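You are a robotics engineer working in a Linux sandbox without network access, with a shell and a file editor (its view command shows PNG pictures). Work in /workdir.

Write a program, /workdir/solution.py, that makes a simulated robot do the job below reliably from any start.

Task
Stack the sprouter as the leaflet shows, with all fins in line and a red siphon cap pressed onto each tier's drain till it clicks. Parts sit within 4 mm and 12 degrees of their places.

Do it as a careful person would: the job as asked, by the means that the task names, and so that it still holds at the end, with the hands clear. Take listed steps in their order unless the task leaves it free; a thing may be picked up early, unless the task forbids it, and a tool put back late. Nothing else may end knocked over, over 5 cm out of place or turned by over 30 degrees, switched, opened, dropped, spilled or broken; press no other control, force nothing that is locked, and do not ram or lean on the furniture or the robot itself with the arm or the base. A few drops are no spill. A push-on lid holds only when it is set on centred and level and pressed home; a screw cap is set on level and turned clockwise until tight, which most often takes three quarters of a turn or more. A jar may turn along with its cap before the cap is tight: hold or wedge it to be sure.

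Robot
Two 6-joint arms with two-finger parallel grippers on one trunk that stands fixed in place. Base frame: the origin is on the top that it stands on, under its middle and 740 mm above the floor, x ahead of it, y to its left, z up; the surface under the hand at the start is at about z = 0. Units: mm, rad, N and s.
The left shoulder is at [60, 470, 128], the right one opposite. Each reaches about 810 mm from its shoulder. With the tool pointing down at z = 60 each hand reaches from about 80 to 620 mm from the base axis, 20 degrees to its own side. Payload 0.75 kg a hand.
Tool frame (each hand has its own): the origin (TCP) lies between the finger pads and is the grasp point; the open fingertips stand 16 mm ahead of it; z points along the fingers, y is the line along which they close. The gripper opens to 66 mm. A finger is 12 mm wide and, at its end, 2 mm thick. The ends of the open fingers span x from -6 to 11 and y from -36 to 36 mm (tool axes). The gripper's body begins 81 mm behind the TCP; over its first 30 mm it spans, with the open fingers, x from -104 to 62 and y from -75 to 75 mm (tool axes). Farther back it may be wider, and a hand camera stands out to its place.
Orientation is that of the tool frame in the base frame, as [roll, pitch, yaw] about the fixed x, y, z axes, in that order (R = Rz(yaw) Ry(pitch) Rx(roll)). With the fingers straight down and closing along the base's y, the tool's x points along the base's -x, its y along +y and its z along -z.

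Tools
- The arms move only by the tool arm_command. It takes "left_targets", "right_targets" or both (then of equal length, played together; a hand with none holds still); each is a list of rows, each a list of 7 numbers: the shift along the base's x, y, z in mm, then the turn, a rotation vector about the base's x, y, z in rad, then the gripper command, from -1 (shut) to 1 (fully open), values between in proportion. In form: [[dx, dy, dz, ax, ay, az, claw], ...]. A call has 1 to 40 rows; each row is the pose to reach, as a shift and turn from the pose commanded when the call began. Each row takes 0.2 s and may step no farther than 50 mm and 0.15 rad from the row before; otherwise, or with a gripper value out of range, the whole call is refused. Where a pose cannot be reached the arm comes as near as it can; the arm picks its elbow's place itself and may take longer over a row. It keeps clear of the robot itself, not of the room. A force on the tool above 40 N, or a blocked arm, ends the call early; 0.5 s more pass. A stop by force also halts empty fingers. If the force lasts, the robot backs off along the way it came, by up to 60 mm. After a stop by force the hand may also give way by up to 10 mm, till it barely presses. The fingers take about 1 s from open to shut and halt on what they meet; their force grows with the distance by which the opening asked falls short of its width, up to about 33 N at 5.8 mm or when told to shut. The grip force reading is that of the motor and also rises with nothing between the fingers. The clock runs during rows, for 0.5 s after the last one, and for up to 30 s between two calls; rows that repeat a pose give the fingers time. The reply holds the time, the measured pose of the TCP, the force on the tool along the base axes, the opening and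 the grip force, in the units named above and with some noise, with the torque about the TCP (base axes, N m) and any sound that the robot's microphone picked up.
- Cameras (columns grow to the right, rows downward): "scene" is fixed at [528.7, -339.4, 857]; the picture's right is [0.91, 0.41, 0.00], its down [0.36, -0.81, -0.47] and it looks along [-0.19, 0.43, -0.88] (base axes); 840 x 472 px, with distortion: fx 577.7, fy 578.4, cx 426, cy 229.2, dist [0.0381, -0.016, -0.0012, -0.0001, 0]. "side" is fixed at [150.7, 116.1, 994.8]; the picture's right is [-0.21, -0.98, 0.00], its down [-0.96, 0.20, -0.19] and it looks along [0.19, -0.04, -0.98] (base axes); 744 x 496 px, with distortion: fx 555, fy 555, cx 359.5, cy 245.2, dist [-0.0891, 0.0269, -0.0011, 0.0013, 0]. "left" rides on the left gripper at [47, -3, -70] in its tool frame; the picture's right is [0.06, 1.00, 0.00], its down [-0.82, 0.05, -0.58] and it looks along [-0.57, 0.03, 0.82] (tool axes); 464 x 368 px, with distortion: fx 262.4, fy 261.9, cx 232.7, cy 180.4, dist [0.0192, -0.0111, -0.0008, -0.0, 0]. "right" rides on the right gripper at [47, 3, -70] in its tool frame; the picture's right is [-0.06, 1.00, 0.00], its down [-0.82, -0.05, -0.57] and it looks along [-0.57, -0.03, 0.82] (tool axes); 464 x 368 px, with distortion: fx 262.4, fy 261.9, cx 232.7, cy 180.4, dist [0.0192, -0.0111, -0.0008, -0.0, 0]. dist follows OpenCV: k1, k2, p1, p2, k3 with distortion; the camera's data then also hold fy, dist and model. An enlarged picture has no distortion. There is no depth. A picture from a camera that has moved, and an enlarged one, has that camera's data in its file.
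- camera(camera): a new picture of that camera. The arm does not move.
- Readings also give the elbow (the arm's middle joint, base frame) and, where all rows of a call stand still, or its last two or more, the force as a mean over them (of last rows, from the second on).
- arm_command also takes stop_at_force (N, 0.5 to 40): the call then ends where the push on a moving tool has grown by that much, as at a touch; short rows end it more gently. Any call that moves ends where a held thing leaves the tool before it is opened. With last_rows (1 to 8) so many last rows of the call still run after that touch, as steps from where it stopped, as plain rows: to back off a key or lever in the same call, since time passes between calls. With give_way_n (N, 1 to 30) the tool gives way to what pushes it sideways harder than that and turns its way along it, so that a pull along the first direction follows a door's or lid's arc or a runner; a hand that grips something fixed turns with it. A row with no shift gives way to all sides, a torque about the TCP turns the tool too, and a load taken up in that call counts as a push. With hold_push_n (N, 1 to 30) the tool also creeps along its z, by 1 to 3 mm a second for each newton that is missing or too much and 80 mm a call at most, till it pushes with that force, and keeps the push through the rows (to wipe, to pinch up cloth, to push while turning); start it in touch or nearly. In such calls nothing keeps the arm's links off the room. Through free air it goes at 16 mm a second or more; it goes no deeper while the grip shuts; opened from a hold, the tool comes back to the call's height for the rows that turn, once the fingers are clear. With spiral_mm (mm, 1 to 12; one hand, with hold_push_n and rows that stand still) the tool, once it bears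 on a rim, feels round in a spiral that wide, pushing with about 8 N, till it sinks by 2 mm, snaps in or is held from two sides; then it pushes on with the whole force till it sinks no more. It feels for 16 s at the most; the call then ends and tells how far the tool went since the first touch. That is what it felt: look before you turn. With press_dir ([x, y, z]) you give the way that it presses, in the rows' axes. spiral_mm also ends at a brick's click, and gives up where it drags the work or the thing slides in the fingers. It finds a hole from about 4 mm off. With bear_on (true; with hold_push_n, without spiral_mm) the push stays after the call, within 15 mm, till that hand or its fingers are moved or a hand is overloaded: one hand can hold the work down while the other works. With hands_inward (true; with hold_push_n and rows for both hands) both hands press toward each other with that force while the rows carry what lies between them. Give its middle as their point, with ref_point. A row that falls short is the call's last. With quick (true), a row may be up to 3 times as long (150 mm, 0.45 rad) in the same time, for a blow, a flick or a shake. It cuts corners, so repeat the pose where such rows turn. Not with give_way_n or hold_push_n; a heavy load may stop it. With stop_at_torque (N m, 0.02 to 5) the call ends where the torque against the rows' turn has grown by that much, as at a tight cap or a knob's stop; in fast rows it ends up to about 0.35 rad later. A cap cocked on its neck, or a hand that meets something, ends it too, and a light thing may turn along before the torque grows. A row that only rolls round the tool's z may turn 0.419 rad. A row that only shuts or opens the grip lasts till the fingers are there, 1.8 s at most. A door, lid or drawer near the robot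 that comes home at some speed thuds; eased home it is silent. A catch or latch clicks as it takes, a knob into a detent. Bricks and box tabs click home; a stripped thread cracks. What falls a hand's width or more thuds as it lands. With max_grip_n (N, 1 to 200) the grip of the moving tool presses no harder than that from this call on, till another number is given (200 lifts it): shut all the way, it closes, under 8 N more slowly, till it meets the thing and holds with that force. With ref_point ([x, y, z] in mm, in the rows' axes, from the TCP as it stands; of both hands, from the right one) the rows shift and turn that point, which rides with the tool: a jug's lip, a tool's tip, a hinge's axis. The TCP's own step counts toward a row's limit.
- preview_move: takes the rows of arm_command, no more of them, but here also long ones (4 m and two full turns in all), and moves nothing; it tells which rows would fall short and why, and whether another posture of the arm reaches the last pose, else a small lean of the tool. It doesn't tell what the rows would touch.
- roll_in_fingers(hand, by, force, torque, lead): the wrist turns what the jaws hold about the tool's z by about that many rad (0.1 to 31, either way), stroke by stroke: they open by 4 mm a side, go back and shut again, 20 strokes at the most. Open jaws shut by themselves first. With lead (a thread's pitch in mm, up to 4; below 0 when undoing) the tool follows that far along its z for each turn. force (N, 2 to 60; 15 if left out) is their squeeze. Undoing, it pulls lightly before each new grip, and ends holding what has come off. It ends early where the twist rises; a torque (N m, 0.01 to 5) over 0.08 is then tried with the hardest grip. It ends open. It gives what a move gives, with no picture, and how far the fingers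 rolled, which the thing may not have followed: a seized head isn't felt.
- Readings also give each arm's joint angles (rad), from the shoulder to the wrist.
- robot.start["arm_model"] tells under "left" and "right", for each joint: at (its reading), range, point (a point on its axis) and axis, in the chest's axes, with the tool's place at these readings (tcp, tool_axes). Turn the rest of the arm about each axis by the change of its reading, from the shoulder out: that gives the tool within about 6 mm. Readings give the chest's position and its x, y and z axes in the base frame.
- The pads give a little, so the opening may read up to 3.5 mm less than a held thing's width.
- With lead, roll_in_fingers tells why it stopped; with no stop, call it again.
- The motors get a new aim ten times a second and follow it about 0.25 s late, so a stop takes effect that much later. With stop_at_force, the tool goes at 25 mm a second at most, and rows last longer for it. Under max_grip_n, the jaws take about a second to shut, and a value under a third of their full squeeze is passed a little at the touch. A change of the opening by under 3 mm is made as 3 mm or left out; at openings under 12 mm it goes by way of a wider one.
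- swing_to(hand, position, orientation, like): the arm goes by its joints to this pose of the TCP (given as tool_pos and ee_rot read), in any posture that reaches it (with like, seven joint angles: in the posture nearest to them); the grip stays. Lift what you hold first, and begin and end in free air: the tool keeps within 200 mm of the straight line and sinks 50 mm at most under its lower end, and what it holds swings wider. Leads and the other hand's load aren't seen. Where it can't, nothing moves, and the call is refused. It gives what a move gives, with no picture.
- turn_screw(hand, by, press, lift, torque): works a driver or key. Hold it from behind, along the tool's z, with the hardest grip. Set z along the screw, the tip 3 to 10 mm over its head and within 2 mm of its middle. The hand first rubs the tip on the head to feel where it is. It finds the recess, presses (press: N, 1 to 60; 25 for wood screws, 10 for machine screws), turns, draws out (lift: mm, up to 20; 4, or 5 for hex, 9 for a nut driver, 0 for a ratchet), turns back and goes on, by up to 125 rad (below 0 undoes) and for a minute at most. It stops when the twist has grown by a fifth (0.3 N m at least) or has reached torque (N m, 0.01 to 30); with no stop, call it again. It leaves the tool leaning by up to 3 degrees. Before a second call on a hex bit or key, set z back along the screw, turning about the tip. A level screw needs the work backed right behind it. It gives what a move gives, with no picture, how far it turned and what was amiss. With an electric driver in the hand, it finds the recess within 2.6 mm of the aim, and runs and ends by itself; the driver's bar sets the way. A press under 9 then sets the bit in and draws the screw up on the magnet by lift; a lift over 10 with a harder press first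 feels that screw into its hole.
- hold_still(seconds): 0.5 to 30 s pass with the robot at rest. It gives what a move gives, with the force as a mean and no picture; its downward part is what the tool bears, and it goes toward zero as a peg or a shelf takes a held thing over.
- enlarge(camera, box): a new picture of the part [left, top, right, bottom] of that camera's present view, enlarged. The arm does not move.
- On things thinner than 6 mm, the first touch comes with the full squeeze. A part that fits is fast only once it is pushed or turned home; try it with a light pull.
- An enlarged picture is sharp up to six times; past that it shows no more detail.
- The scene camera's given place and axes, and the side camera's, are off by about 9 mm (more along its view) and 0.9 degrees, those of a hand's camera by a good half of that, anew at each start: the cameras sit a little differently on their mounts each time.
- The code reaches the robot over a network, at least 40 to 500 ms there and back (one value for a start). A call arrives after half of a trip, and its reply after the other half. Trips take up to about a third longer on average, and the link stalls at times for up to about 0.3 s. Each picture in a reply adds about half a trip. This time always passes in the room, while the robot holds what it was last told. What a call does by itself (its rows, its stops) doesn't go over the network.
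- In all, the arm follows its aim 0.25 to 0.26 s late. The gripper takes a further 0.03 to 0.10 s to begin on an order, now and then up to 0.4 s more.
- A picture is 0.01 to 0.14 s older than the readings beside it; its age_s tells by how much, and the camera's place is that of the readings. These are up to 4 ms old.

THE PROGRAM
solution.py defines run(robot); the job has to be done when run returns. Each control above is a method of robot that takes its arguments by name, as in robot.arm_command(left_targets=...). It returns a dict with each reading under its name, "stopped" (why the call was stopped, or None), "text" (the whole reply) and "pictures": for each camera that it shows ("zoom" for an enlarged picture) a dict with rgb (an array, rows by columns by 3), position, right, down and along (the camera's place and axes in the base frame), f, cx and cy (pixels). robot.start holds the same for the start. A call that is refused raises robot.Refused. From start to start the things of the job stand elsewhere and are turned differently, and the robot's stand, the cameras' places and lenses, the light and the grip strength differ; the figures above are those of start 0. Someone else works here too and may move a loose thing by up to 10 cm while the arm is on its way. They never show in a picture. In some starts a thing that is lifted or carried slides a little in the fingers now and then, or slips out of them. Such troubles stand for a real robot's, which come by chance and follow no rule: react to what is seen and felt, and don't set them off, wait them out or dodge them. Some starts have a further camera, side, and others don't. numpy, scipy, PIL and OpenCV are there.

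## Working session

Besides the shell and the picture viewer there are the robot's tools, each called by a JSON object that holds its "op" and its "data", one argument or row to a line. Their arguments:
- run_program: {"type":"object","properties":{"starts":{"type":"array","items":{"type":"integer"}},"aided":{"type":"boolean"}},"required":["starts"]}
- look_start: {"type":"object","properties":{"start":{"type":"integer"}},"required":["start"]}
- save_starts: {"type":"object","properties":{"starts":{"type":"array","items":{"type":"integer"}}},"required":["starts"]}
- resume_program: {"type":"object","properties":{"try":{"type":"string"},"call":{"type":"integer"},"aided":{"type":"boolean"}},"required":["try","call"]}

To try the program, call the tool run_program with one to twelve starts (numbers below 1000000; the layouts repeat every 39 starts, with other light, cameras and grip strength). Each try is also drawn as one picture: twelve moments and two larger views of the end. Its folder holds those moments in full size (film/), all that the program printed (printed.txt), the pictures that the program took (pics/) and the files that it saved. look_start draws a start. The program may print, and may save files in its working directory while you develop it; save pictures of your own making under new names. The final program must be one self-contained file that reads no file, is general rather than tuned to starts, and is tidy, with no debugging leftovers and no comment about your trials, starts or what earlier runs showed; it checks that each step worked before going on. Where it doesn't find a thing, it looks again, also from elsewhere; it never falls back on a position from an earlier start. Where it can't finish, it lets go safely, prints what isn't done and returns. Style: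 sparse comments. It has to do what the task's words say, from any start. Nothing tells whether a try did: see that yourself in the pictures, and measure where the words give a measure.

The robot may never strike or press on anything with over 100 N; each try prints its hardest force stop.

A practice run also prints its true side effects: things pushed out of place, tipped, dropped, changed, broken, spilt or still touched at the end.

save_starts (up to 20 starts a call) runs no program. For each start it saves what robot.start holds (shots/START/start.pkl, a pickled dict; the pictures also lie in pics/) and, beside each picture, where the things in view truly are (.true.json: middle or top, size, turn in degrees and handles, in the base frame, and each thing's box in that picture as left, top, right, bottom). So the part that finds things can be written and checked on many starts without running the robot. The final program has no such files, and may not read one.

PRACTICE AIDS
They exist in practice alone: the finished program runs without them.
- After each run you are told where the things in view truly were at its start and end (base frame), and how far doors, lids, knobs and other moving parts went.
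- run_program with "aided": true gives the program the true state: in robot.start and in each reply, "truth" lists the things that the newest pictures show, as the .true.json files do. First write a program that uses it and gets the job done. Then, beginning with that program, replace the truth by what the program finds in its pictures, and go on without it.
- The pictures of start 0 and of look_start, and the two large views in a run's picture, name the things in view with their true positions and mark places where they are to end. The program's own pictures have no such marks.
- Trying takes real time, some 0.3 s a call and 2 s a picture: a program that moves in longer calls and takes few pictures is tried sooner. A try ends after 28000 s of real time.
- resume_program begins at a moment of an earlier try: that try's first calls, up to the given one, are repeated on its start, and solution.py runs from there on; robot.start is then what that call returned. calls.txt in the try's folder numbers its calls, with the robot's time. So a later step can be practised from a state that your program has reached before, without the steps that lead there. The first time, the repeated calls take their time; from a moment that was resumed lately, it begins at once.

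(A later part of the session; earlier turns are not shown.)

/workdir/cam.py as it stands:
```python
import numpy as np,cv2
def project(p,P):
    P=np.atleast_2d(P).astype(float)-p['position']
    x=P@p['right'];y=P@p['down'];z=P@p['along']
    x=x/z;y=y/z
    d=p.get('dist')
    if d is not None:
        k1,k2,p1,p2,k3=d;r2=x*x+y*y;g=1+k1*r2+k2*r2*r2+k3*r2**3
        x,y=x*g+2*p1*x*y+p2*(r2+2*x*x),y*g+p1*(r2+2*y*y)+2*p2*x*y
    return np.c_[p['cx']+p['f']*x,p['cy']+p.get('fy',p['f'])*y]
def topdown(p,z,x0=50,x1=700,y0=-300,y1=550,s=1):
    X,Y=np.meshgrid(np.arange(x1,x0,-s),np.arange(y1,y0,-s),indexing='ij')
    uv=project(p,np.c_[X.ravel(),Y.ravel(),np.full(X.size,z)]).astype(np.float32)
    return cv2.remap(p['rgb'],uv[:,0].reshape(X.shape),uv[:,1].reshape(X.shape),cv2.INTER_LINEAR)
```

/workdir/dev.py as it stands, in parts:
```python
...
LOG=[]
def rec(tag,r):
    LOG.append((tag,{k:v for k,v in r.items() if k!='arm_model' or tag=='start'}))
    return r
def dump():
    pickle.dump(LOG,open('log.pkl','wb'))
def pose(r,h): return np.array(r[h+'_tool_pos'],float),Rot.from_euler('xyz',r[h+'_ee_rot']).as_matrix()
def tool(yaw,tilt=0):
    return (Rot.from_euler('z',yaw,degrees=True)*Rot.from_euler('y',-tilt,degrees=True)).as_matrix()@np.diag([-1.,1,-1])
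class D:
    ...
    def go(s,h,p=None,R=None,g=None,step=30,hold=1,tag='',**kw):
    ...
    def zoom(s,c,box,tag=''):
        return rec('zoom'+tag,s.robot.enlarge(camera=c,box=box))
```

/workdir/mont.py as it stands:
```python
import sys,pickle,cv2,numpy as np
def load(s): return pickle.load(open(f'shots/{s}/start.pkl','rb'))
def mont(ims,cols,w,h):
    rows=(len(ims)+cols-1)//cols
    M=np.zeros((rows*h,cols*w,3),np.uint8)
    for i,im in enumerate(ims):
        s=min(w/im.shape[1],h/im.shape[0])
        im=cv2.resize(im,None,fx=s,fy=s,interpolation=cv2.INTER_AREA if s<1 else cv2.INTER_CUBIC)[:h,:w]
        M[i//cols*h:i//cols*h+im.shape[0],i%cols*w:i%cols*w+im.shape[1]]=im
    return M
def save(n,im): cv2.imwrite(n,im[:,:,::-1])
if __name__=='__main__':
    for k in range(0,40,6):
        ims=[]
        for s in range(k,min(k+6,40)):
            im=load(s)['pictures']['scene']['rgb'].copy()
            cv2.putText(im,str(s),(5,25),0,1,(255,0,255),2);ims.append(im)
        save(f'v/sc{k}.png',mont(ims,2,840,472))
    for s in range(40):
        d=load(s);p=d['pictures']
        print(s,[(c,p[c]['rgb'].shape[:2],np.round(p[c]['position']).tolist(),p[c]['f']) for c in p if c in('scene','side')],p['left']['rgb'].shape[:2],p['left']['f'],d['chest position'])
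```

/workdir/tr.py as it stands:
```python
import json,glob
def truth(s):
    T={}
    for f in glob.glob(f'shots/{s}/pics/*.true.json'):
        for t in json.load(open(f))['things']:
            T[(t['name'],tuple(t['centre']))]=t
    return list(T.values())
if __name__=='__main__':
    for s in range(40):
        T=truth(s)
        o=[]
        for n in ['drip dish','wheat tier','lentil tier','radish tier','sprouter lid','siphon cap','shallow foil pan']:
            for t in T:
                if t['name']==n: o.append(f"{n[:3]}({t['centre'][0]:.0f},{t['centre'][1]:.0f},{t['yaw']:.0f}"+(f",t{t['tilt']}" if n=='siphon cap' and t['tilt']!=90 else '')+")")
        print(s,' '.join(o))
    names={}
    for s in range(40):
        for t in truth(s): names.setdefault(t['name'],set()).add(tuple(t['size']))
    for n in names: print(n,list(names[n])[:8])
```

```bash
cd /workdir; grep -v '^left_\|^right_\|^chest' runs/004_start0/printed.txt | head -12; python3 -c "
from mont import *
import glob
fs=sorted(glob.glob('runs/004_start0/pics/*zoom.png'))+['runs/004_start0/pics/021_left.png']
ims=[cv2.imread(f)[:,:,::-1] for f in fs]
print([i.shape for i in ims])
save('v/a.png',mont(ims,2,696,552))"; cat runs/004_start0/pics/015_zoom.json
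```

```text
a left t 1.4 err [ 2.2 -0.2  0. ] [0.21 0.29 0.21] F [6.3, -5.1, 2.7] gap 66.0 None [] 0.9
t: 1.4
left joints allow a turn about the tool's z of: [3.665, -2.269]
dy1 left t 2.5 err [ 2.1 -1.1 -0.1] [0.21 0.29 0.21] F [6.5, -4.0, 1.9] gap 66.0 None [] 0.64
dy2 left t 3.5 err [ 1.  -1.4  0.2] [0.21 0.29 0.21] F [6.6, -4.8, 3.2] gap 66.0 None [] 0.6
dy4 left t 4.6 err [ 1.  -1.9  0.2] [0.21 0.23 0.21] F [4.4, -5.6, 2.1] gap 66.0 None [] 0.66
dy8 left t 5.6 err [ 0.7 -3.   0.7] [0.21 0.23 0.21] F [4.0, -5.6, 1.5] gap 66.0 None [] 0.59
dy4 left t 6.6 err [0.6 1.  0.7] [0.09 0.23 0.21] F [0.4, 0.8, -0.5] gap 66.0 None [] 0.89
dy0 left t 7.6 err [-0.6  3.1  1.3] [0.09 0.11 0.21] F [-4.5, 5.5, -2.9] gap 66.0 None [] 0.55
dz left t 8.6 err [1.4 1.1 5.1] [-0.38 -0.4   0.2 ] F [0.5, -0.2, 3.7] gap 66.0 None [] 0.54
dz left t 9.6 err [-0.3  2.3 -0.5] [0.21 0.17 0.21] F [-3.0, 4.0, -2.9] gap 66.0 None [] 0.5
leaf left t 11.8 err [-1.2  0.2 -4. ] [ 0.19  0.31 -0.12] F [-6.9, 8.8, -5.0] gap 66.0 None [] 1.08
[(374, 464, 3), (374, 464, 3), (374, 464, 3), (368, 464, 3)]
{"position": [134.1, 268.9, 173.5], "right": [-0.0598, 0.9982, 0.0013], "down": [0.8096, 0.0477, 0.585], "along": [0.5839, 0.036, -0.811], "f": 610.4, "cx": 238.2, "cy": 372.8, "age_s": 0.049}
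```

View /workdir/v/a.png

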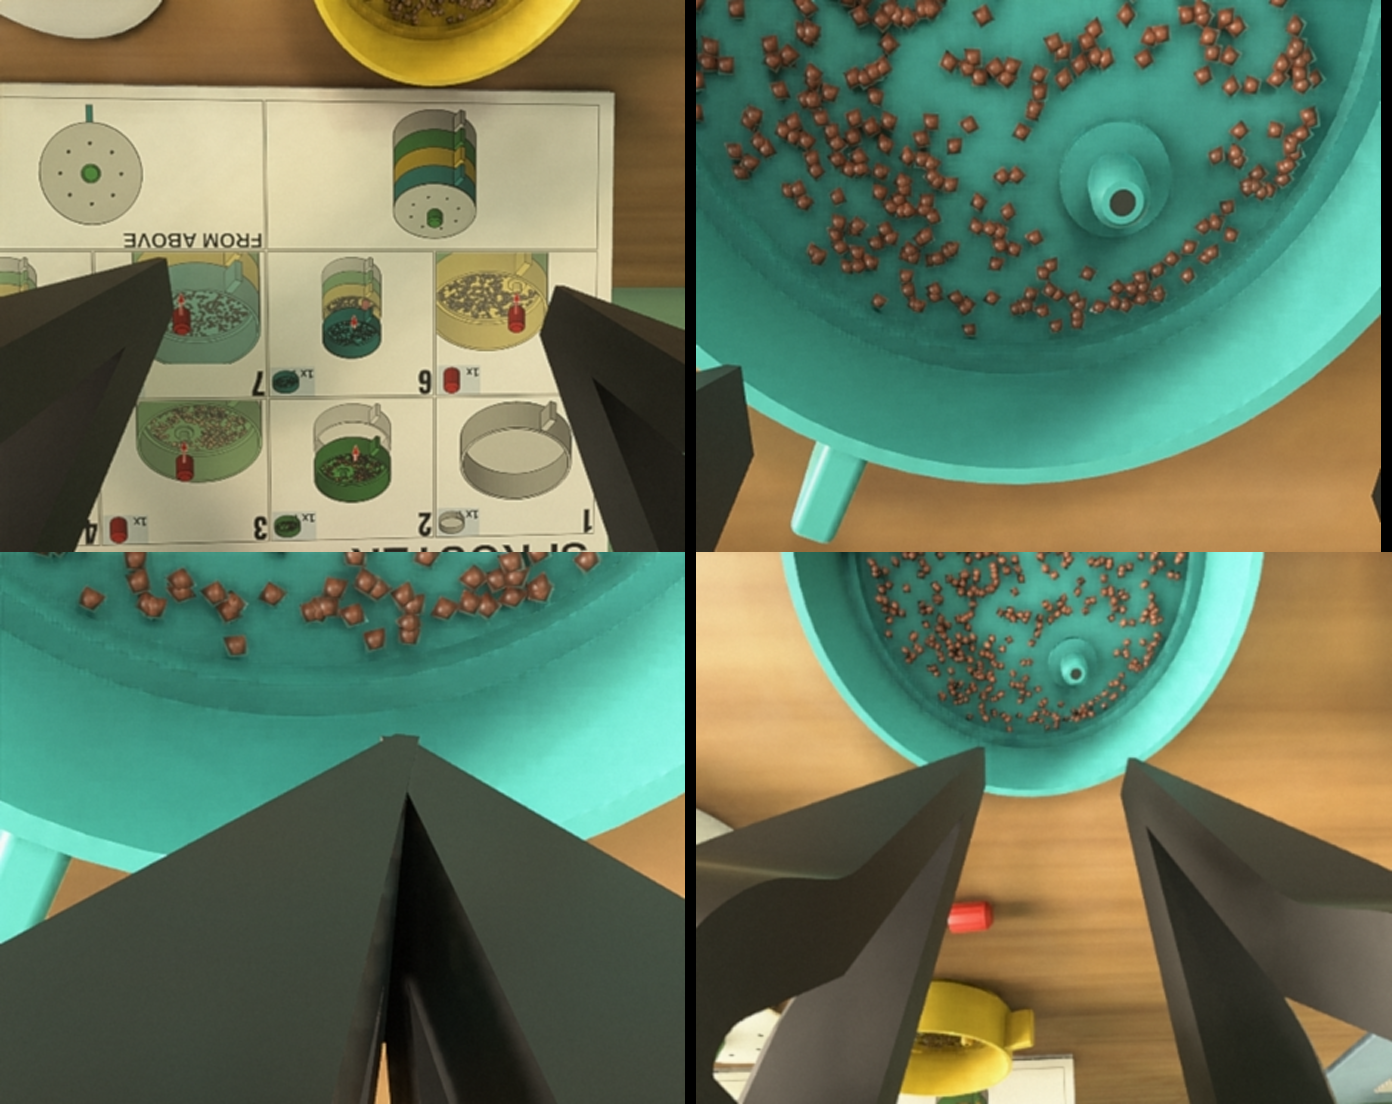

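```bash
cd /workdir; cat >> dev.py <<'E'
    def pic(s,c,tag=''):
        return rec('pic'+tag,s.robot.camera(camera=c))['pictures'][c]
    def zoomat(s,c,P,half,tag=''):
        p=s.pic(c,tag)
        v=np.array(P,float)-p['position'];z=v@p['along']
        u=p['cx']+p['f']*(v@p['right'])/z;w=p['cy']+p['f']*(v@p['down'])/z;k=p['f']*half/z
        H,W=p['rgb'].shape[:2]
        box=[int(max(0,u-k)),int(max(0,w-k*H/W)),int(min(W,u+k)),int(min(H,w+k*H/W))]
        try: return s.zoom(c,box,tag)
        except Exception as e: print('zoom',e,box)
E
cat > e2.py <<'E'
def run(robot):
    d=D(robot)
    try:
        d.go('right',[250,-350,250],tool(0),tag='away')
        d.go('left',[250,330,200],tool(-20,0),tag='a')
        d.go('left',[330,320,60],tool(-40,50),tag='side')
        d.zoomat('left',[475,194,20],100,'yel')
        d.go('left',[360,290,25],tool(-40,55),tag='side2')
        d.zoomat('left',[475,194,20],100,'yel')
        d.zoomat('scene',[330,320,100],170,'grip')
        d.zoomat('side',[330,320,100],170,'grip')
        d.go('left',[360,290,150],tool(-40,0),tag='up')
        d.go('left',[345,240,60],tool(-66,0),tag='cap')
        d.zoomat('left',[338,234,9],25,'cap')
        d.go('left',[330,250,50],tool(-66,35),tag='cap')
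        d.zoomat('left',[338,234,9],30,'cap')
        d.go('left',[330,250,150],tool(-66,0),tag='cap')
        d.go('left',[330,250,50],tool(60,35),tag='cap')
        d.zoomat('left',[338,234,9],30,'cap')
        d.go('left',[330,250,150],tool(0,0),tag='cap')
        d.go('right',[400,-110,150],tool(55,20),tag='lid')
        d.go('right',[410,-90,40],tool(55,50),tag='lid')
        d.zoomat('right',[479,9,17],90,'lid')
        d.zoomat('scene',[380,-130,90],170,'grip')
        d.go('right',[410,-90,150],tool(55,20),tag='lid')
    finally: dump()
E
cat dev.py e2.py > solution.py; cat > zs.py <<'E'
import sys,glob
from mont import *
run=sorted(glob.glob('runs/*'))[-1] if sys.argv[1]=='last' else glob.glob(f'runs/{sys.argv[1]}*')[0]
fs=sorted(glob.glob(run+'/pics/'+sys.argv[2]))
sl=slice(*[int(x) if x else None for x in sys.argv[6].split(':')]) if len(sys.argv)>6 else slice(None)
fs=fs[sl]
ims=[]
for f in fs:
    im=cv2.imread(f)[:,:,::-1].copy();cv2.putText(im,f.split('/')[-1][:-4],(3,14),0,.5,(255,0,255),1);ims.append(im)
print(run,len(fs))
save('v/a.png',mont(ims,int(sys.argv[3]),int(sys.argv[4]),int(sys.argv[5])))
E
```

```text
(no output)
```

{"op": "run_program", "data": {
  "starts": [0]
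}}

```text
start 0: the program ran to its end; ended at 31 s after 31 calls; force stops 2, the hardest at 58 N; side effects: none; picture: runs/005_start0/film.png
truly, at the start (base frame, mm): drip dish middle [294.0, 61.0, 20.0], turned -80.0 degrees; wheat tier middle [304.0, -117.0, 21.0], turned -88.0 degrees; lentil tier middle [475.0, 194.0, 21.0], turned -40.0 degrees; radish tier middle [164.0, 266.0, 21.0], turned -56.0 degrees; sprouter lid middle [479.0, 9.0, 17.0], turned -93.0 degrees; siphon cap middle [525.0, -160.0, 9.0], turned 75.0 degrees; siphon cap middle [469.0, -93.0, 9.0], turned -7.0 degrees; siphon cap middle [338.0, 234.0, 9.0], turned 24.0 degrees; pineapple cube middle [319.0, -255.0, 25.0], turned -89.0 degrees; carrot stub middle [381.0, -254.0, 19.0], turned -89.0 degrees; apple wedge middle [253.0, -252.0, 18.0], turned -68.0 degrees; cucumber round middle [445.0, -252.0, 24.0], turned -69.0 degrees; pineapple cube middle [318.0, -326.0, 25.0], turned -66.0 degrees; carrot stub middle [381.0, -325.0, 19.0], turned -111.0 degrees; apple wedge middle [253.0, -326.0, 18.0], turned -108.0 degrees; shallow foil pan middle [382.0, -325.0, 11.0], turned -90.0 degrees
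truly, at the end (base frame, mm): drip dish middle [294.0, 61.0, 20.0], turned -80.0 degrees; wheat tier middle [304.0, -117.0, 21.0], turned -88.0 degrees; lentil tier middle [475.0, 194.0, 21.0], turned -40.0 degrees; radish tier middle [164.0, 266.0, 21.0], turned -56.0 degrees; sprouter lid middle [479.0, 9.0, 17.0], turned -93.0 degrees; siphon cap middle [525.0, -160.0, 9.0], turned 75.0 degrees; siphon cap middle [469.0, -93.0, 9.0], turned -7.0 degrees; siphon cap middle [338.0, 234.0, 9.0], turned 24.0 degrees; cucumber round middle [445.0, -252.0, 24.0], turned -69.0 degrees; carrot stub middle [381.0, -254.0, 19.0], turned -89.0 degrees; pineapple cube middle [319.0, -255.0, 25.0], turned -89.0 degrees; kale floret middle [510.0, -253.0, 23.0], turned -85.0 degrees; apple wedge middle [253.0, -252.0, 18.0], turned -68.0 degrees; carrot stub middle [381.0, -325.0, 19.0], turned -111.0 degrees; cucumber round middle [446.0, -324.0, 24.0], turned -103.0 degrees; shallow foil pan middle [382.0, -325.0, 11.0], turned -90.0 degrees
away right t 2.4 err [1.3 1.9 5.4] [ 0.61 -0.29 -0.09] F [3.9, 4.1, 3.6] gap 66.0 None [] 1.72
a left t 4.6 err [ 2.2 -1.1  3.7] [-0.46  0.17  0.14] F [3.9, -4.6, 2.0] gap 66.0 None [] 1.56
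side left t 7.5 err [-0.8 -0.4  5.6] [-0.87 -0.04 -0.69] F [-0.6, -2.4, 2.9] gap 66.0 None [] 1.86
side2 left t 8.9 err [-3.8  4.6  3.5] [-0.43  1.02 -0.32] F [-3.5, 2.5, 4.3] gap 66.0 None [] 0.73
up left t 10.9 err [ -5.4   3.4 -99.2] [-28.37 -31.79   0.77] F [1.3, 1.5, -3.6] gap 66.0 None [] 0.88
cap left t 12.2 err [  4.2  33.6 -37.4] [-37.34 -22.49  13.24] F [2.2, 0.3, -0.1] gap 66.0 stopped in row 4 (left hand): the force on the tool passed its limit at 42 N (the readings are from after the stop); the commanded pose is now the measured one [] 0.83
cap left t 14.1 err [ 14.4  30.7 -21.4] [-32.   -13.88  13.91] F [-2.0, 1.9, 2.8] gap 66.0 stopped in row 6 (left hand): the force on the tool passed its limit at 58 N (the readings are from after the stop); the commanded pose is now the measured one [] 1.02
cap left t 16.3 err [ 11.5  32.9 -31.4] [-27.92 -19.75  11.59] F [0.4, 0.1, -5.8] gap 66.0 None [] 1.34
cap left t 20.7 err [ 12.7  31.  -22.7] [ 30.81 -17.2   13.04] F [-4.4, 7.0, 5.2] gap 66.0 None [] 2.51
cap left t 23.9 err [ 14.8  28.6 -26.3] [  8.63 -34.25  11.34] F [2.6, -8.2, -1.2] gap 66.0 None [] 1.66
lid right t 26.9 err [-1.  -3.1 -2.1] [ 0.17  1.64 -0.31] F [-8.0, -7.9, -1.8] gap 66.0 None [] 1.73
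lid right t 28.6 err [-3.   0.9 21.5] [-3.04  3.02  1.33] F [0.0, 0.6, 3.1] gap 66.0 None [] 1.38
lid right t 31.2 err [-4.5 -4.1 14. ] [-3.31  3.97  0.23] F [-8.0, -9.3, -3.5] gap 66.0 None [] 1.18
```

```bash
cd /workdir; python3 zs.py last '*zoom.png' 3 620 480
```

```text
runs/005_start0 9
```

View /workdir/v/a.png

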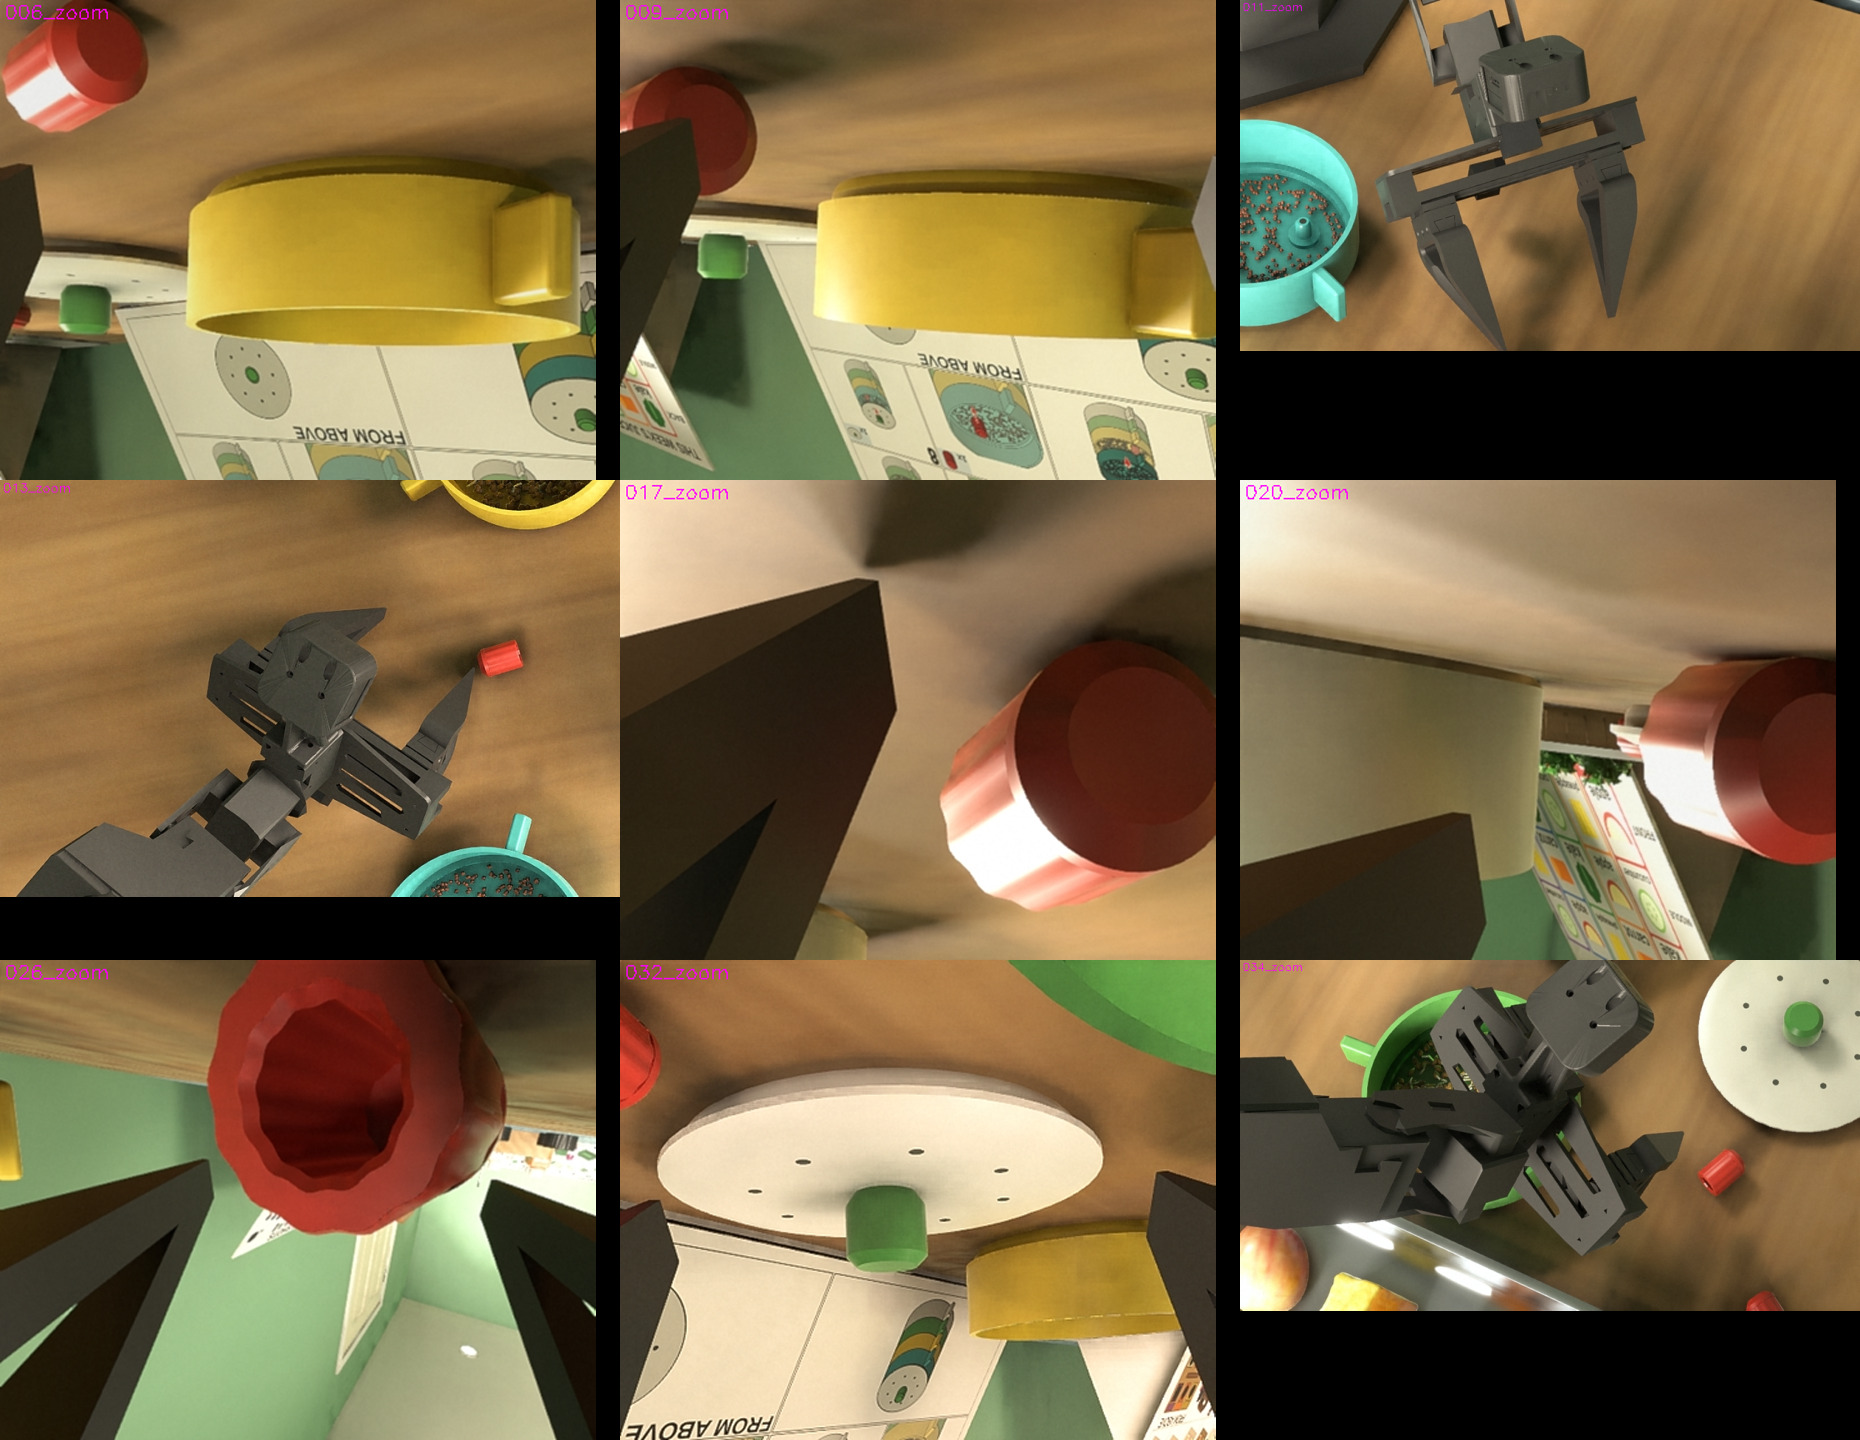

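```bash
cd /workdir; python3 -c "
import pickle
L=pickle.load(open('runs/005_start0/log.pkl','rb'))
for t,r in L:
    if t in('side2','up') : print(t,list(r.keys()),[l for l in r['text'].split('\n') if not l.startswith(('right_','chest'))])
L=[(t,r) for t,r in L if t=='lid']
for t,r in L: print([l for l in r['text'].split('\n') if not l.startswith(('left_','chest'))])
"; cat runs/005_start0/calls.txt | sed -n 1,16p | tr '\n' ';'
```

```text
side2 ['stopped', 'text', 't', 'left_tool_pos', 'left_ee_rot', 'left_force', 'left_torque', 'left_finger_gap', 'left_grip_force', 'left_joint angles', 'left_elbow', 'right_tool_pos', 'right_ee_rot', 'right_force', 'right_torque', 'right_finger_gap', 'right_grip_force', 'right_joint angles', 'right_elbow', "left joints allow a turn about the tool's z of", 'chest position', 'chest axes', 'pictures'] ['t: 8.9', 'left_tool_pos: [356.2, 294.6, 28.5]', 'left_ee_rot: [-3.112, 0.951, 2.462]', 'left_force: [-3.5, 2.5, 4.3]', 'left_torque: [0.08, 0.13, 0.0]', 'left_finger_gap: 66.0', 'left_grip_force: 0.0', 'left_joint angles: [0.377, 0.061, 0.0, 2.709, 2.651, 0.611, -2.909]', 'left_elbow: [132.8, 440.9, 424.2]', "left joints allow a turn about the tool's z of: [0.0, -5.934]"]
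up ['stopped', 'text', 't', 'left_tool_pos', 'left_ee_rot', 'left_force', 'left_torque', 'left_finger_gap', 'left_grip_force', 'left_joint angles', 'left_elbow', 'left hand out of reach, approached as far as the arm can', 'right_tool_pos', 'right_ee_rot', 'right_force', 'right_torque', 'right_finger_gap', 'right_grip_force', 'right_joint angles', 'right_elbow', "left joints allow a turn about the tool's z of", 'chest position', 'chest axes', 'pictures'] ['t: 10.9', 'left_tool_pos: [354.6, 293.4, 50.8]', 'left_ee_rot: [-3.107, 0.743, 2.471]', 'left_force: [1.3, 1.5, -3.6]', 'left_torque: [-0.04, -0.03, -0.06]', 'left_finger_gap: 66.0', 'left_grip_force: 0.1', 'left_joint angles: [0.426, -0.112, 0.0, 2.583, 1.815, 0.204, -2.004]', 'left_elbow: [82.9, 459.1, 433.0]', "left hand out of reach, approached as far as the arm can: row 2 (row 2: the arm can't take that pose from this posture; short by 4.0 mm and 0.035 rad)", "left joints allow a turn about the tool's z of: [1.047, -5.061]"]
['t: 26.9', 'right_tool_pos: [399.0, -113.1, 147.9]', 'right_ee_rot: [3.115, 0.335, -2.196]', 'right_force: [-8.0, -7.9, -1.8]', 'right_torque: [-0.13, 0.06, -0.07]', 'right_finger_gap: 66.0', 'right_grip_force: 0.1', 'right_joint angles: [0.778, 0.262, 0.0, 1.531, 0.096, 1.025, -0.209]', 'right_elbow: [155.9, -374.9, 401.9]', "right joints allow a turn about the tool's z of: [3.142, -2.793]", 'stops so far: 2, the hardest at 58 N']
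['t: 28.6', 'right_tool_pos: [407.0, -89.1, 61.5]', 'right_ee_rot: [3.122, 0.799, -2.173]', 'right_force: [0.0, 0.6, 3.1]', 'right_torque: [0.0, 0.06, 0.03]', 'right_finger_gap: 66.0', 'right_grip_force: 0.0', 'right_joint angles: [0.77, 0.305, 0.0, 1.976, 1.143, 0.178, -1.279]', 'right_elbow: [166.0, -368.0, 396.0]', "right hand out of reach, approached as far as the arm can: row 5 (row 5: the arm can't take that pose from this posture; short by 16.0 mm and 0.07 rad)", "right joints allow a turn about the tool's z of: [4.363, -1.745]", 'stops so far: 2, the hardest at 58 N']
['t: 31.2', 'right_tool_pos: [405.5, -94.1, 164.0]', 'right_ee_rot: [3.117, 0.262, -2.185]', 'right_force: [-8.0, -9.3, -3.5]', 'right_torque: [0.07, -0.06, 0.06]', 'right_finger_gap: 66.0', 'right_grip_force: 0.0', 'right_joint angles: [0.801, 0.361, 0.0, 1.312, 0.068, 1.215, -0.175]', 'right_elbow: [172.9, -354.0, 388.1]', "right joints allow a turn about the tool's z of: [3.142, -2.793]", 'stops so far: 2, the hardest at 58 N']
1 2.4 s arm_command;2 4.6 s arm_command;3 7.5 s arm_command;4 7.5 s camera;5 7.7 s enlarge;6 8.9 s arm_command;7 9.0 s camera;8 9.2 s enlarge;9 9.3 s camera;10 9.5 s enlarge;11 9.7 s camera;12 9.8 s enlarge;13 10.9 s arm_command;14 12.2 s arm_command;15 12.3 s camera;16 12.4 s enlarge;
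```

```bash
cd /workdir
cat > kin.py <<'E'
UPPER,FORE,HAND,ELBOW_OFFSET=305.94,300.0,199.8,0.1974
SH={'left':np.array([60.,470,128]),'right':np.array([60.,-470,128])}
def rx(a):
    c,s=math.cos(a),math.sin(a);return np.array([[1,0,0],[0,c,-s],[0,s,c]])
def ry(a):
    c,s=math.cos(a),math.sin(a);return np.array([[c,0,s],[0,1,0],[-s,0,c]])
def rz(a):
    c,s=math.cos(a),math.sin(a);return np.array([[c,-s,0],[s,c,0],[0,0,1]])
def fk(h,q):
    A=rz(q[0]);E=SH[h]+A@ry(q[1]+ELBOW_OFFSET)[:,2]*UPPER
    F=A@ry(q[1]+q[2]);W=E+F[:,2]*FORE
    R=F@rz(q[3])@ry(q[4])@rz(q[5])
    return W+R[:,2]*HAND,R,E,W
def ik(h,p,R):
    w=p-R[:,2]*HAND-SH[h];d=np.linalg.norm(w)
    if d>UPPER+FORE-1 or d<60:return None
    a=math.atan2(w[1],w[0]);b=math.atan2(math.hypot(w[0],w[1]),w[2])
    u=b-math.acos((UPPER**2+d*d-FORE**2)/(2*UPPER*d));f=b+math.acos((FORE**2+d*d-UPPER**2)/(2*FORE*d))
    M=(rz(a)@ry(f)).T@R
    return np.array([a,u-ELBOW_OFFSET,f-u+ELBOW_OFFSET,math.atan2(M[1,2],M[0,2]),math.acos(np.clip(M[2,2],-1,1)),math.atan2(M[2,1],-M[2,0])])
E
python3 -c "
exec(open('dev.py').read());exec(open('kin.py').read())
L=pickle.load(open('runs/005_start0/log.pkl','rb'))
for t,r in L:
  if 'left_tool_pos' in r and t in('start','a','side','lid'):
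    for h in('left','right'):
      q=ik(h,*pose(r,h));print(h,np.round(q,3),r[h+'_joint angles'],np.round(fk(h,q)[2]-r[h+'_elbow'],1))
"
```

```text
left [-7.040e-01  1.110e-01  1.480e+00 -1.000e-03  1.573e+00 -6.980e-01] [0.705, 0.112, 0.0, 1.478, 0.0, 1.573, 0.698] [-0.3 -0.1  0.4]
right [ 0.905  0.27   1.178 -0.     1.716  0.898] [0.904, 0.272, 0.0, 1.176, 0.002, 1.716, 0.895] [-0.   0.4  0.1]
left [-0.626 -0.398  2.05  -0.008  1.487 -0.279] [0.627, -0.396, 0.0, 2.049, 0.009, 1.487, 0.279] [-0.3 -0.2 -0.1]
right [ 0.562 -0.441  1.911  0.007  1.662  0.564] [0.562, -0.438, 0.0, 1.909, 0.007, 1.663, 0.564] [-0.3 -0.4  0. ]
left [-0.308 -0.256  2.76  -2.124  0.372  2.412] [0.309, -0.255, 0.0, 2.758, 2.128, 0.372, -2.416] [-0.1  0.6  0.4]
right [ 0.561 -0.442  1.913  0.007  1.661  0.563] [0.562, -0.44, 0.0, 1.911, 0.007, 1.663, 0.564] [-0.7 -0.5 -0.1]
left [-0.917 -0.105  2.183  0.716  0.991 -1.504] [0.918, -0.105, 0.0, 2.182, -0.716, 0.991, 1.503] [ 0.1 -0.3 -0.3]
right [ 0.778  0.261  1.531  0.095  1.025 -0.208] [0.778, 0.262, 0.0, 1.531, 0.096, 1.025, -0.209] [ 0.5 -0.   0.4]
left [-0.917 -0.106  2.184  0.716  0.991 -1.504] [0.916, -0.105, 0.0, 2.182, -0.716, 0.991, 1.503] [ 0.  -0.2 -0.2]
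right [ 0.769  0.304  1.976  1.14   0.178 -1.274] [0.77, 0.305, 0.0, 1.976, 1.143, 0.178, -1.279] [-0.3  0.3  0.3]
left [-0.917 -0.107  2.185  0.716  0.991 -1.504] [0.916, -0.106, 0.0, 2.183, -0.716, 0.991, 1.503] [-0.3  0.2 -0.2]
right [ 0.802  0.359  1.315  0.068  1.213 -0.173] [0.801, 0.361, 0.0, 1.312, 0.068, 1.215, -0.175] [-0.6  0.2 -0.3]
```

```bash
cd /workdir; cat > e3.py <<'E'
def jgo(d,h,p,R,g=None,hold=1,tag=''):
    q1=ik(h,np.array(p,float),R)
    if g is not None:d.g[h]=g
    q0=ik(h,*d.cmd[h])
    n=1
    while True:
        P=[fk(h,q0+(q1-q0)*k/n)[:2] for k in range(n+1)]
        if all(np.linalg.norm(a[0]-b[0])<45 and Rot.from_matrix(a[1]@b[1].T).magnitude()<.14 for a,b in zip(P,P[1:])):break
        n+=1
    P=P[1:]
    while P:
        c,P=P[:17],P[17:]
        if not P:c+=[c[-1]]*hold
        p0,R0=d.cmd[h]
        rows=[[float(x) for x in(*(a-p0),*Rot.from_matrix(b@R0.T).as_rotvec(),d.g[h])] for a,b in c]
        d.r=d.robot.arm_command(**{h+'_targets':rows})
        d.cmd[h]=c[-1]
        if d.r['stopped'] or 'reach' in d.r['text']:
            print('PROBLEM',d.r['text']);raise SystemExit
    d.r['cmd']=d.cmd[h];d.r['hand']=h
    rec('move'+tag,d.r)
def run(robot):
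    d=D(robot);rng=np.random.default_rng(1)
    try:
        park={'left':[200,520,260],'right':[200,-450,260]}
        jgo(d,'right',park['right'],tool(0));jgo(d,'left',park['left'],tool(0))
        d.pic('scene','scene')
        if 'side' in robot.start['pictures']:d.pic('side','side')
        for h,N in(('left',36),('right',20)):
            n=0
            while n<N:
                T=np.array([rng.uniform(230,430),rng.uniform(20,300) if h=='left' else rng.uniform(-100,100),20])
                az=np.degrees(np.arctan2(*(T-SH[h])[1::-1]))
                R=tool(az+rng.uniform(-110,110),rng.uniform(-25,25))@rx(rng.uniform(-.25,.25))
                v=R@np.array([-.3,0,.95]);p=T-v*rng.uniform(150,300)
                q=ik(h,p,R)
                if q is None or q[4]<.5 or q[4]>2.1 or abs(q[3])>1.3 or q[2]<.5 or q[2]>2.8 or abs(q[5])>2.9 or p[0]>450 or p[0]<170 or p[2]<150 or fk(h,q)[3][0]<150 or q[1]<-1:continue
                jgo(d,h,p,R);d.pic(h,h);n+=1
            jgo(d,h,park[h],tool(0))
    finally: dump()
E
cat dev.py kin.py e3.py > solution.py
```

```text
(no output)
```

{"op": "run_program", "data": {
  "starts": [3,10,28],
  "aided": true
}}

```text
start 3: the program ran to its end; ended at 181 s after 124 calls; force stops 0; side effects: none; picture: runs/006_start3/film.png
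truly, at the start (base frame, mm): drip dish middle [285.0, 129.0, 20.0], turned -91.0 degrees; wheat tier middle [306.0, -78.0, 21.0], turned -69.0 degrees; lentil tier middle [475.0, 194.0, 21.0], turned -40.0 degrees; radish tier middle [261.0, 330.0, 21.0], turned 165.0 degrees; sprouter lid middle [491.0, 20.0, 17.0], turned -90.0 degrees; siphon cap middle [578.0, -151.0, 9.0], turned 20.0 degrees; siphon cap middle [484.0, -135.0, 9.0], turned 169.0 degrees; siphon cap middle [492.0, 323.0, 9.0], turned 116.0 degrees; pineapple cube middle [319.0, -255.0, 25.0], turned -89.0 degrees; carrot stub middle [382.0, -254.0, 19.0], turned -89.0 degrees; cucumber round middle [445.0, -252.0, 24.0], turned -69.0 degrees; pineapple cube middle [318.0, -326.0, 25.0], turned -66.0 degrees; kale floret middle [510.0, -252.0, 23.0], turned -85.0 degrees; carrot stub middle [381.0, -325.0, 19.0], turned -111.0 degrees; shallow foil pan middle [382.0, -325.0, 11.0], turned -90.0 degrees; apple wedge middle [253.0, -326.0, 18.0], turned -108.0 degrees
truly, at the end (base frame, mm): drip dish middle [285.0, 129.0, 20.0], turned -91.0 degrees; wheat tier middle [306.0, -78.0, 21.0], turned -69.0 degrees; lentil tier middle [475.0, 194.0, 21.0], turned -40.0 degrees; radish tier middle [261.0, 330.0, 21.0], turned 165.0 degrees; sprouter lid middle [491.0, 20.0, 17.0], turned -90.0 degrees; siphon cap middle [578.0, -151.0, 9.0], turned 20.0 degrees; siphon cap middle [484.0, -135.0, 9.0], turned 169.0 degrees; siphon cap middle [492.0, 323.0, 9.0], turned 116.0 degrees; apple wedge middle [256.0, -397.0, 18.0], turned -109.0 degrees; pineapple cube middle [316.0, -395.0, 25.0], turned -105.0 degrees; apple wedge middle [253.0, -326.0, 18.0], turned -108.0 degrees; pineapple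 cube middle [318.0, -326.0, 25.0], turned -66.0 degrees; shot cap middle [190.0, 695.0, 8.0], turned 90.0 degrees; carrot stub middle [382.0, -395.0, 19.0], turned -70.0 degrees; shot cap middle [258.0, 695.0, 8.0], turned 90.0 degrees; apple wedge middle [253.0, -252.0, 18.0], turned -68.0 degrees

start 10: the program ran to its end; ended at 188 s after 124 calls; force stops 0; side effects: none; picture: runs/006_start10/film.png
truly, at the start (base frame, mm): drip dish middle [268.0, 112.0, 20.0], turned -128.0 degrees; wheat tier middle [222.0, -92.0, 21.0], turned 75.0 degrees; lentil tier middle [475.0, 194.0, 21.0], turned -40.0 degrees; radish tier middle [228.0, 328.0, 21.0], turned 99.0 degrees; sprouter lid middle [457.0, -30.0, 17.0], turned -88.0 degrees; siphon cap middle [537.0, -133.0, 9.0], turned 12.0 degrees; siphon cap middle [405.0, -125.0, 9.0], turned -93.0 degrees; siphon cap middle [483.0, 325.0, 9.0], turned 17.0 degrees; pineapple cube middle [319.0, -255.0, 25.0], turned -89.0 degrees; carrot stub middle [382.0, -254.0, 19.0], turned -89.0 degrees; apple wedge middle [253.0, -252.0, 18.0], turned -68.0 degrees; cucumber round middle [445.0, -252.0, 24.0], turned -69.0 degrees; pineapple cube middle [318.0, -326.0, 25.0], turned -66.0 degrees; kale floret middle [510.0, -252.0, 23.0], turned -85.0 degrees; carrot stub middle [381.0, -325.0, 19.0], turned -111.0 degrees; shallow foil pan middle [382.0, -325.0, 11.0], turned -90.0 degrees
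truly, at the end (base frame, mm): drip dish middle [268.0, 112.0, 20.0], turned -128.0 degrees; wheat tier middle [222.0, -92.0, 21.0], turned 75.0 degrees; lentil tier middle [475.0, 194.0, 21.0], turned -40.0 degrees; radish tier middle [228.0, 328.0, 21.0], turned 99.0 degrees; sprouter lid middle [457.0, -30.0, 17.0], turned -88.0 degrees; siphon cap middle [537.0, -133.0, 9.0], turned 12.0 degrees; siphon cap middle [483.0, 325.0, 9.0], turned 17.0 degrees; apple wedge middle [256.0, -397.0, 18.0], turned -109.0 degrees; pineapple cube middle [316.0, -395.0, 25.0], turned -105.0 degrees; apple wedge middle [253.0, -326.0, 18.0], turned -108.0 degrees; pineapple cube middle [318.0, -326.0, 25.0], turned -66.0 degrees; shot cap middle [190.0, 695.0, 8.0], turned 90.0 degrees; carrot stub middle [382.0, -395.0, 19.0], turned -70.0 degrees; shot cap middle [258.0, 695.0, 8.0], turned 90.0 degrees; apple wedge middle [253.0, -252.0, 18.0], turned -68.0 degrees; week box middle [324.0, -650.0, 30.0], turned -90.0 degrees

start 28: the program ran to its end; ended at 236 s after 124 calls; force stops 0; side effects: none; picture: runs/006_start28/film.png
truly, at the start (base frame, mm): drip dish middle [294.0, 110.0, 20.0], turned -90.0 degrees; wheat tier middle [198.0, -79.0, 21.0], turned 112.0 degrees; lentil tier middle [475.0, 194.0, 21.0], turned -40.0 degrees; radish tier middle [267.0, 294.0, 21.0], turned 32.0 degrees; sprouter lid middle [410.0, -89.0, 17.0], turned -115.0 degrees; siphon cap middle [538.0, -106.0, 9.0], turned -5.0 degrees; siphon cap middle [583.0, -166.0, 9.0], turned -149.0 degrees; siphon cap middle [410.0, 423.0, 9.0], turned -85.0 degrees; pineapple cube middle [319.0, -255.0, 25.0], turned -89.0 degrees; apple wedge middle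 [253.0, -252.0, 18.0], turned -68.0 degrees; carrot stub middle [381.0, -254.0, 19.0], turned -89.0 degrees; cucumber round middle [445.0, -252.0, 24.0], turned -69.0 degrees; pineapple cube middle [318.0, -326.0, 25.0], turned -66.0 degrees; apple wedge middle [253.0, -326.0, 18.0], turned -108.0 degrees; sprouter leaflet middle [669.0, 100.0, 133.0], turned -90.0 degrees; carrot stub middle [381.0, -325.0, 19.0], turned -111.0 degrees
truly, at the end (base frame, mm): drip dish middle [294.0, 110.0, 20.0], turned -90.0 degrees; wheat tier middle [198.0, -79.0, 21.0], turned 112.0 degrees; lentil tier middle [475.0, 194.0, 21.0], turned -40.0 degrees; radish tier middle [267.0, 294.0, 21.0], turned 32.0 degrees; sprouter lid middle [410.0, -89.0, 17.0], turned -115.0 degrees; siphon cap middle [538.0, -106.0, 9.0], turned -5.0 degrees; siphon cap middle [583.0, -166.0, 9.0], turned -149.0 degrees; siphon cap middle [410.0, 423.0, 9.0], turned -85.0 degrees; apple wedge middle [255.0, -397.0, 18.0], turned -109.0 degrees; pineapple cube middle [316.0, -395.0, 25.0], turned -105.0 degrees; apple wedge middle [253.0, -326.0, 18.0], turned -108.0 degrees; pineapple cube middle [318.0, -326.0, 25.0], turned -66.0 degrees; shot cap middle [190.0, 695.0, 8.0], turned 90.0 degrees; carrot stub middle [382.0, -395.0, 19.0], turned -70.0 degrees; shot cap middle [258.0, 695.0, 8.0], turned 90.0 degrees; apple wedge middle [253.0, -252.0, 18.0], turned -68.0 degrees
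```

```bash
cd /workdir; cat > ov.py <<'E'
exec(open('dev.py').read());exec(open('kin.py').read())
from mont import *
from cam import project
from tr import truth
OFF={'drip dish':(0,-11),'wheat tier':(0,-11),'lentil tier':(-6.5,0),'radish tier':(6.5,0),'sprouter lid':(0,0)}
def axes(s):
    o={}
    for t in truth(s):
        if t['name'] in OFF:
            a=np.radians(t['yaw']);o[t['name']]=(np.array(t['centre'][:2])-rz(a)[:2,:2]@OFF[t['name']],a)
    return o
def circ(c,r,z,n=90):
    a=np.linspace(0,2*np.pi,n,endpoint=False);return np.c_[c[0]+r*np.cos(a),c[1]+r*np.sin(a),np.full(n,z)]
if __name__=='__main__':
    L=pickle.load(open('runs/006_start3/log.pkl','rb'));A=axes(3)
    ims=[]
    for t,r in L:
        if t in('picleft','picright'):
            p=r['pictures'][t[3:]];im=p['rgb'].copy()
            for n,(c,a) in A.items():
                for u,v in project(p,circ(c,64,{'drip dish':40,'sprouter lid':10}.get(n,42))):
                    if abs(u)<1e4 and abs(v)<1e4: cv2.circle(im,(int(u),int(v)),1,(255,0,255),-1)
            ims.append(im)
    save('v/a.png',mont(ims[:9]+ims[-3:],4,464,368))
E
python3 ov.py
```

```text
(no output)
```

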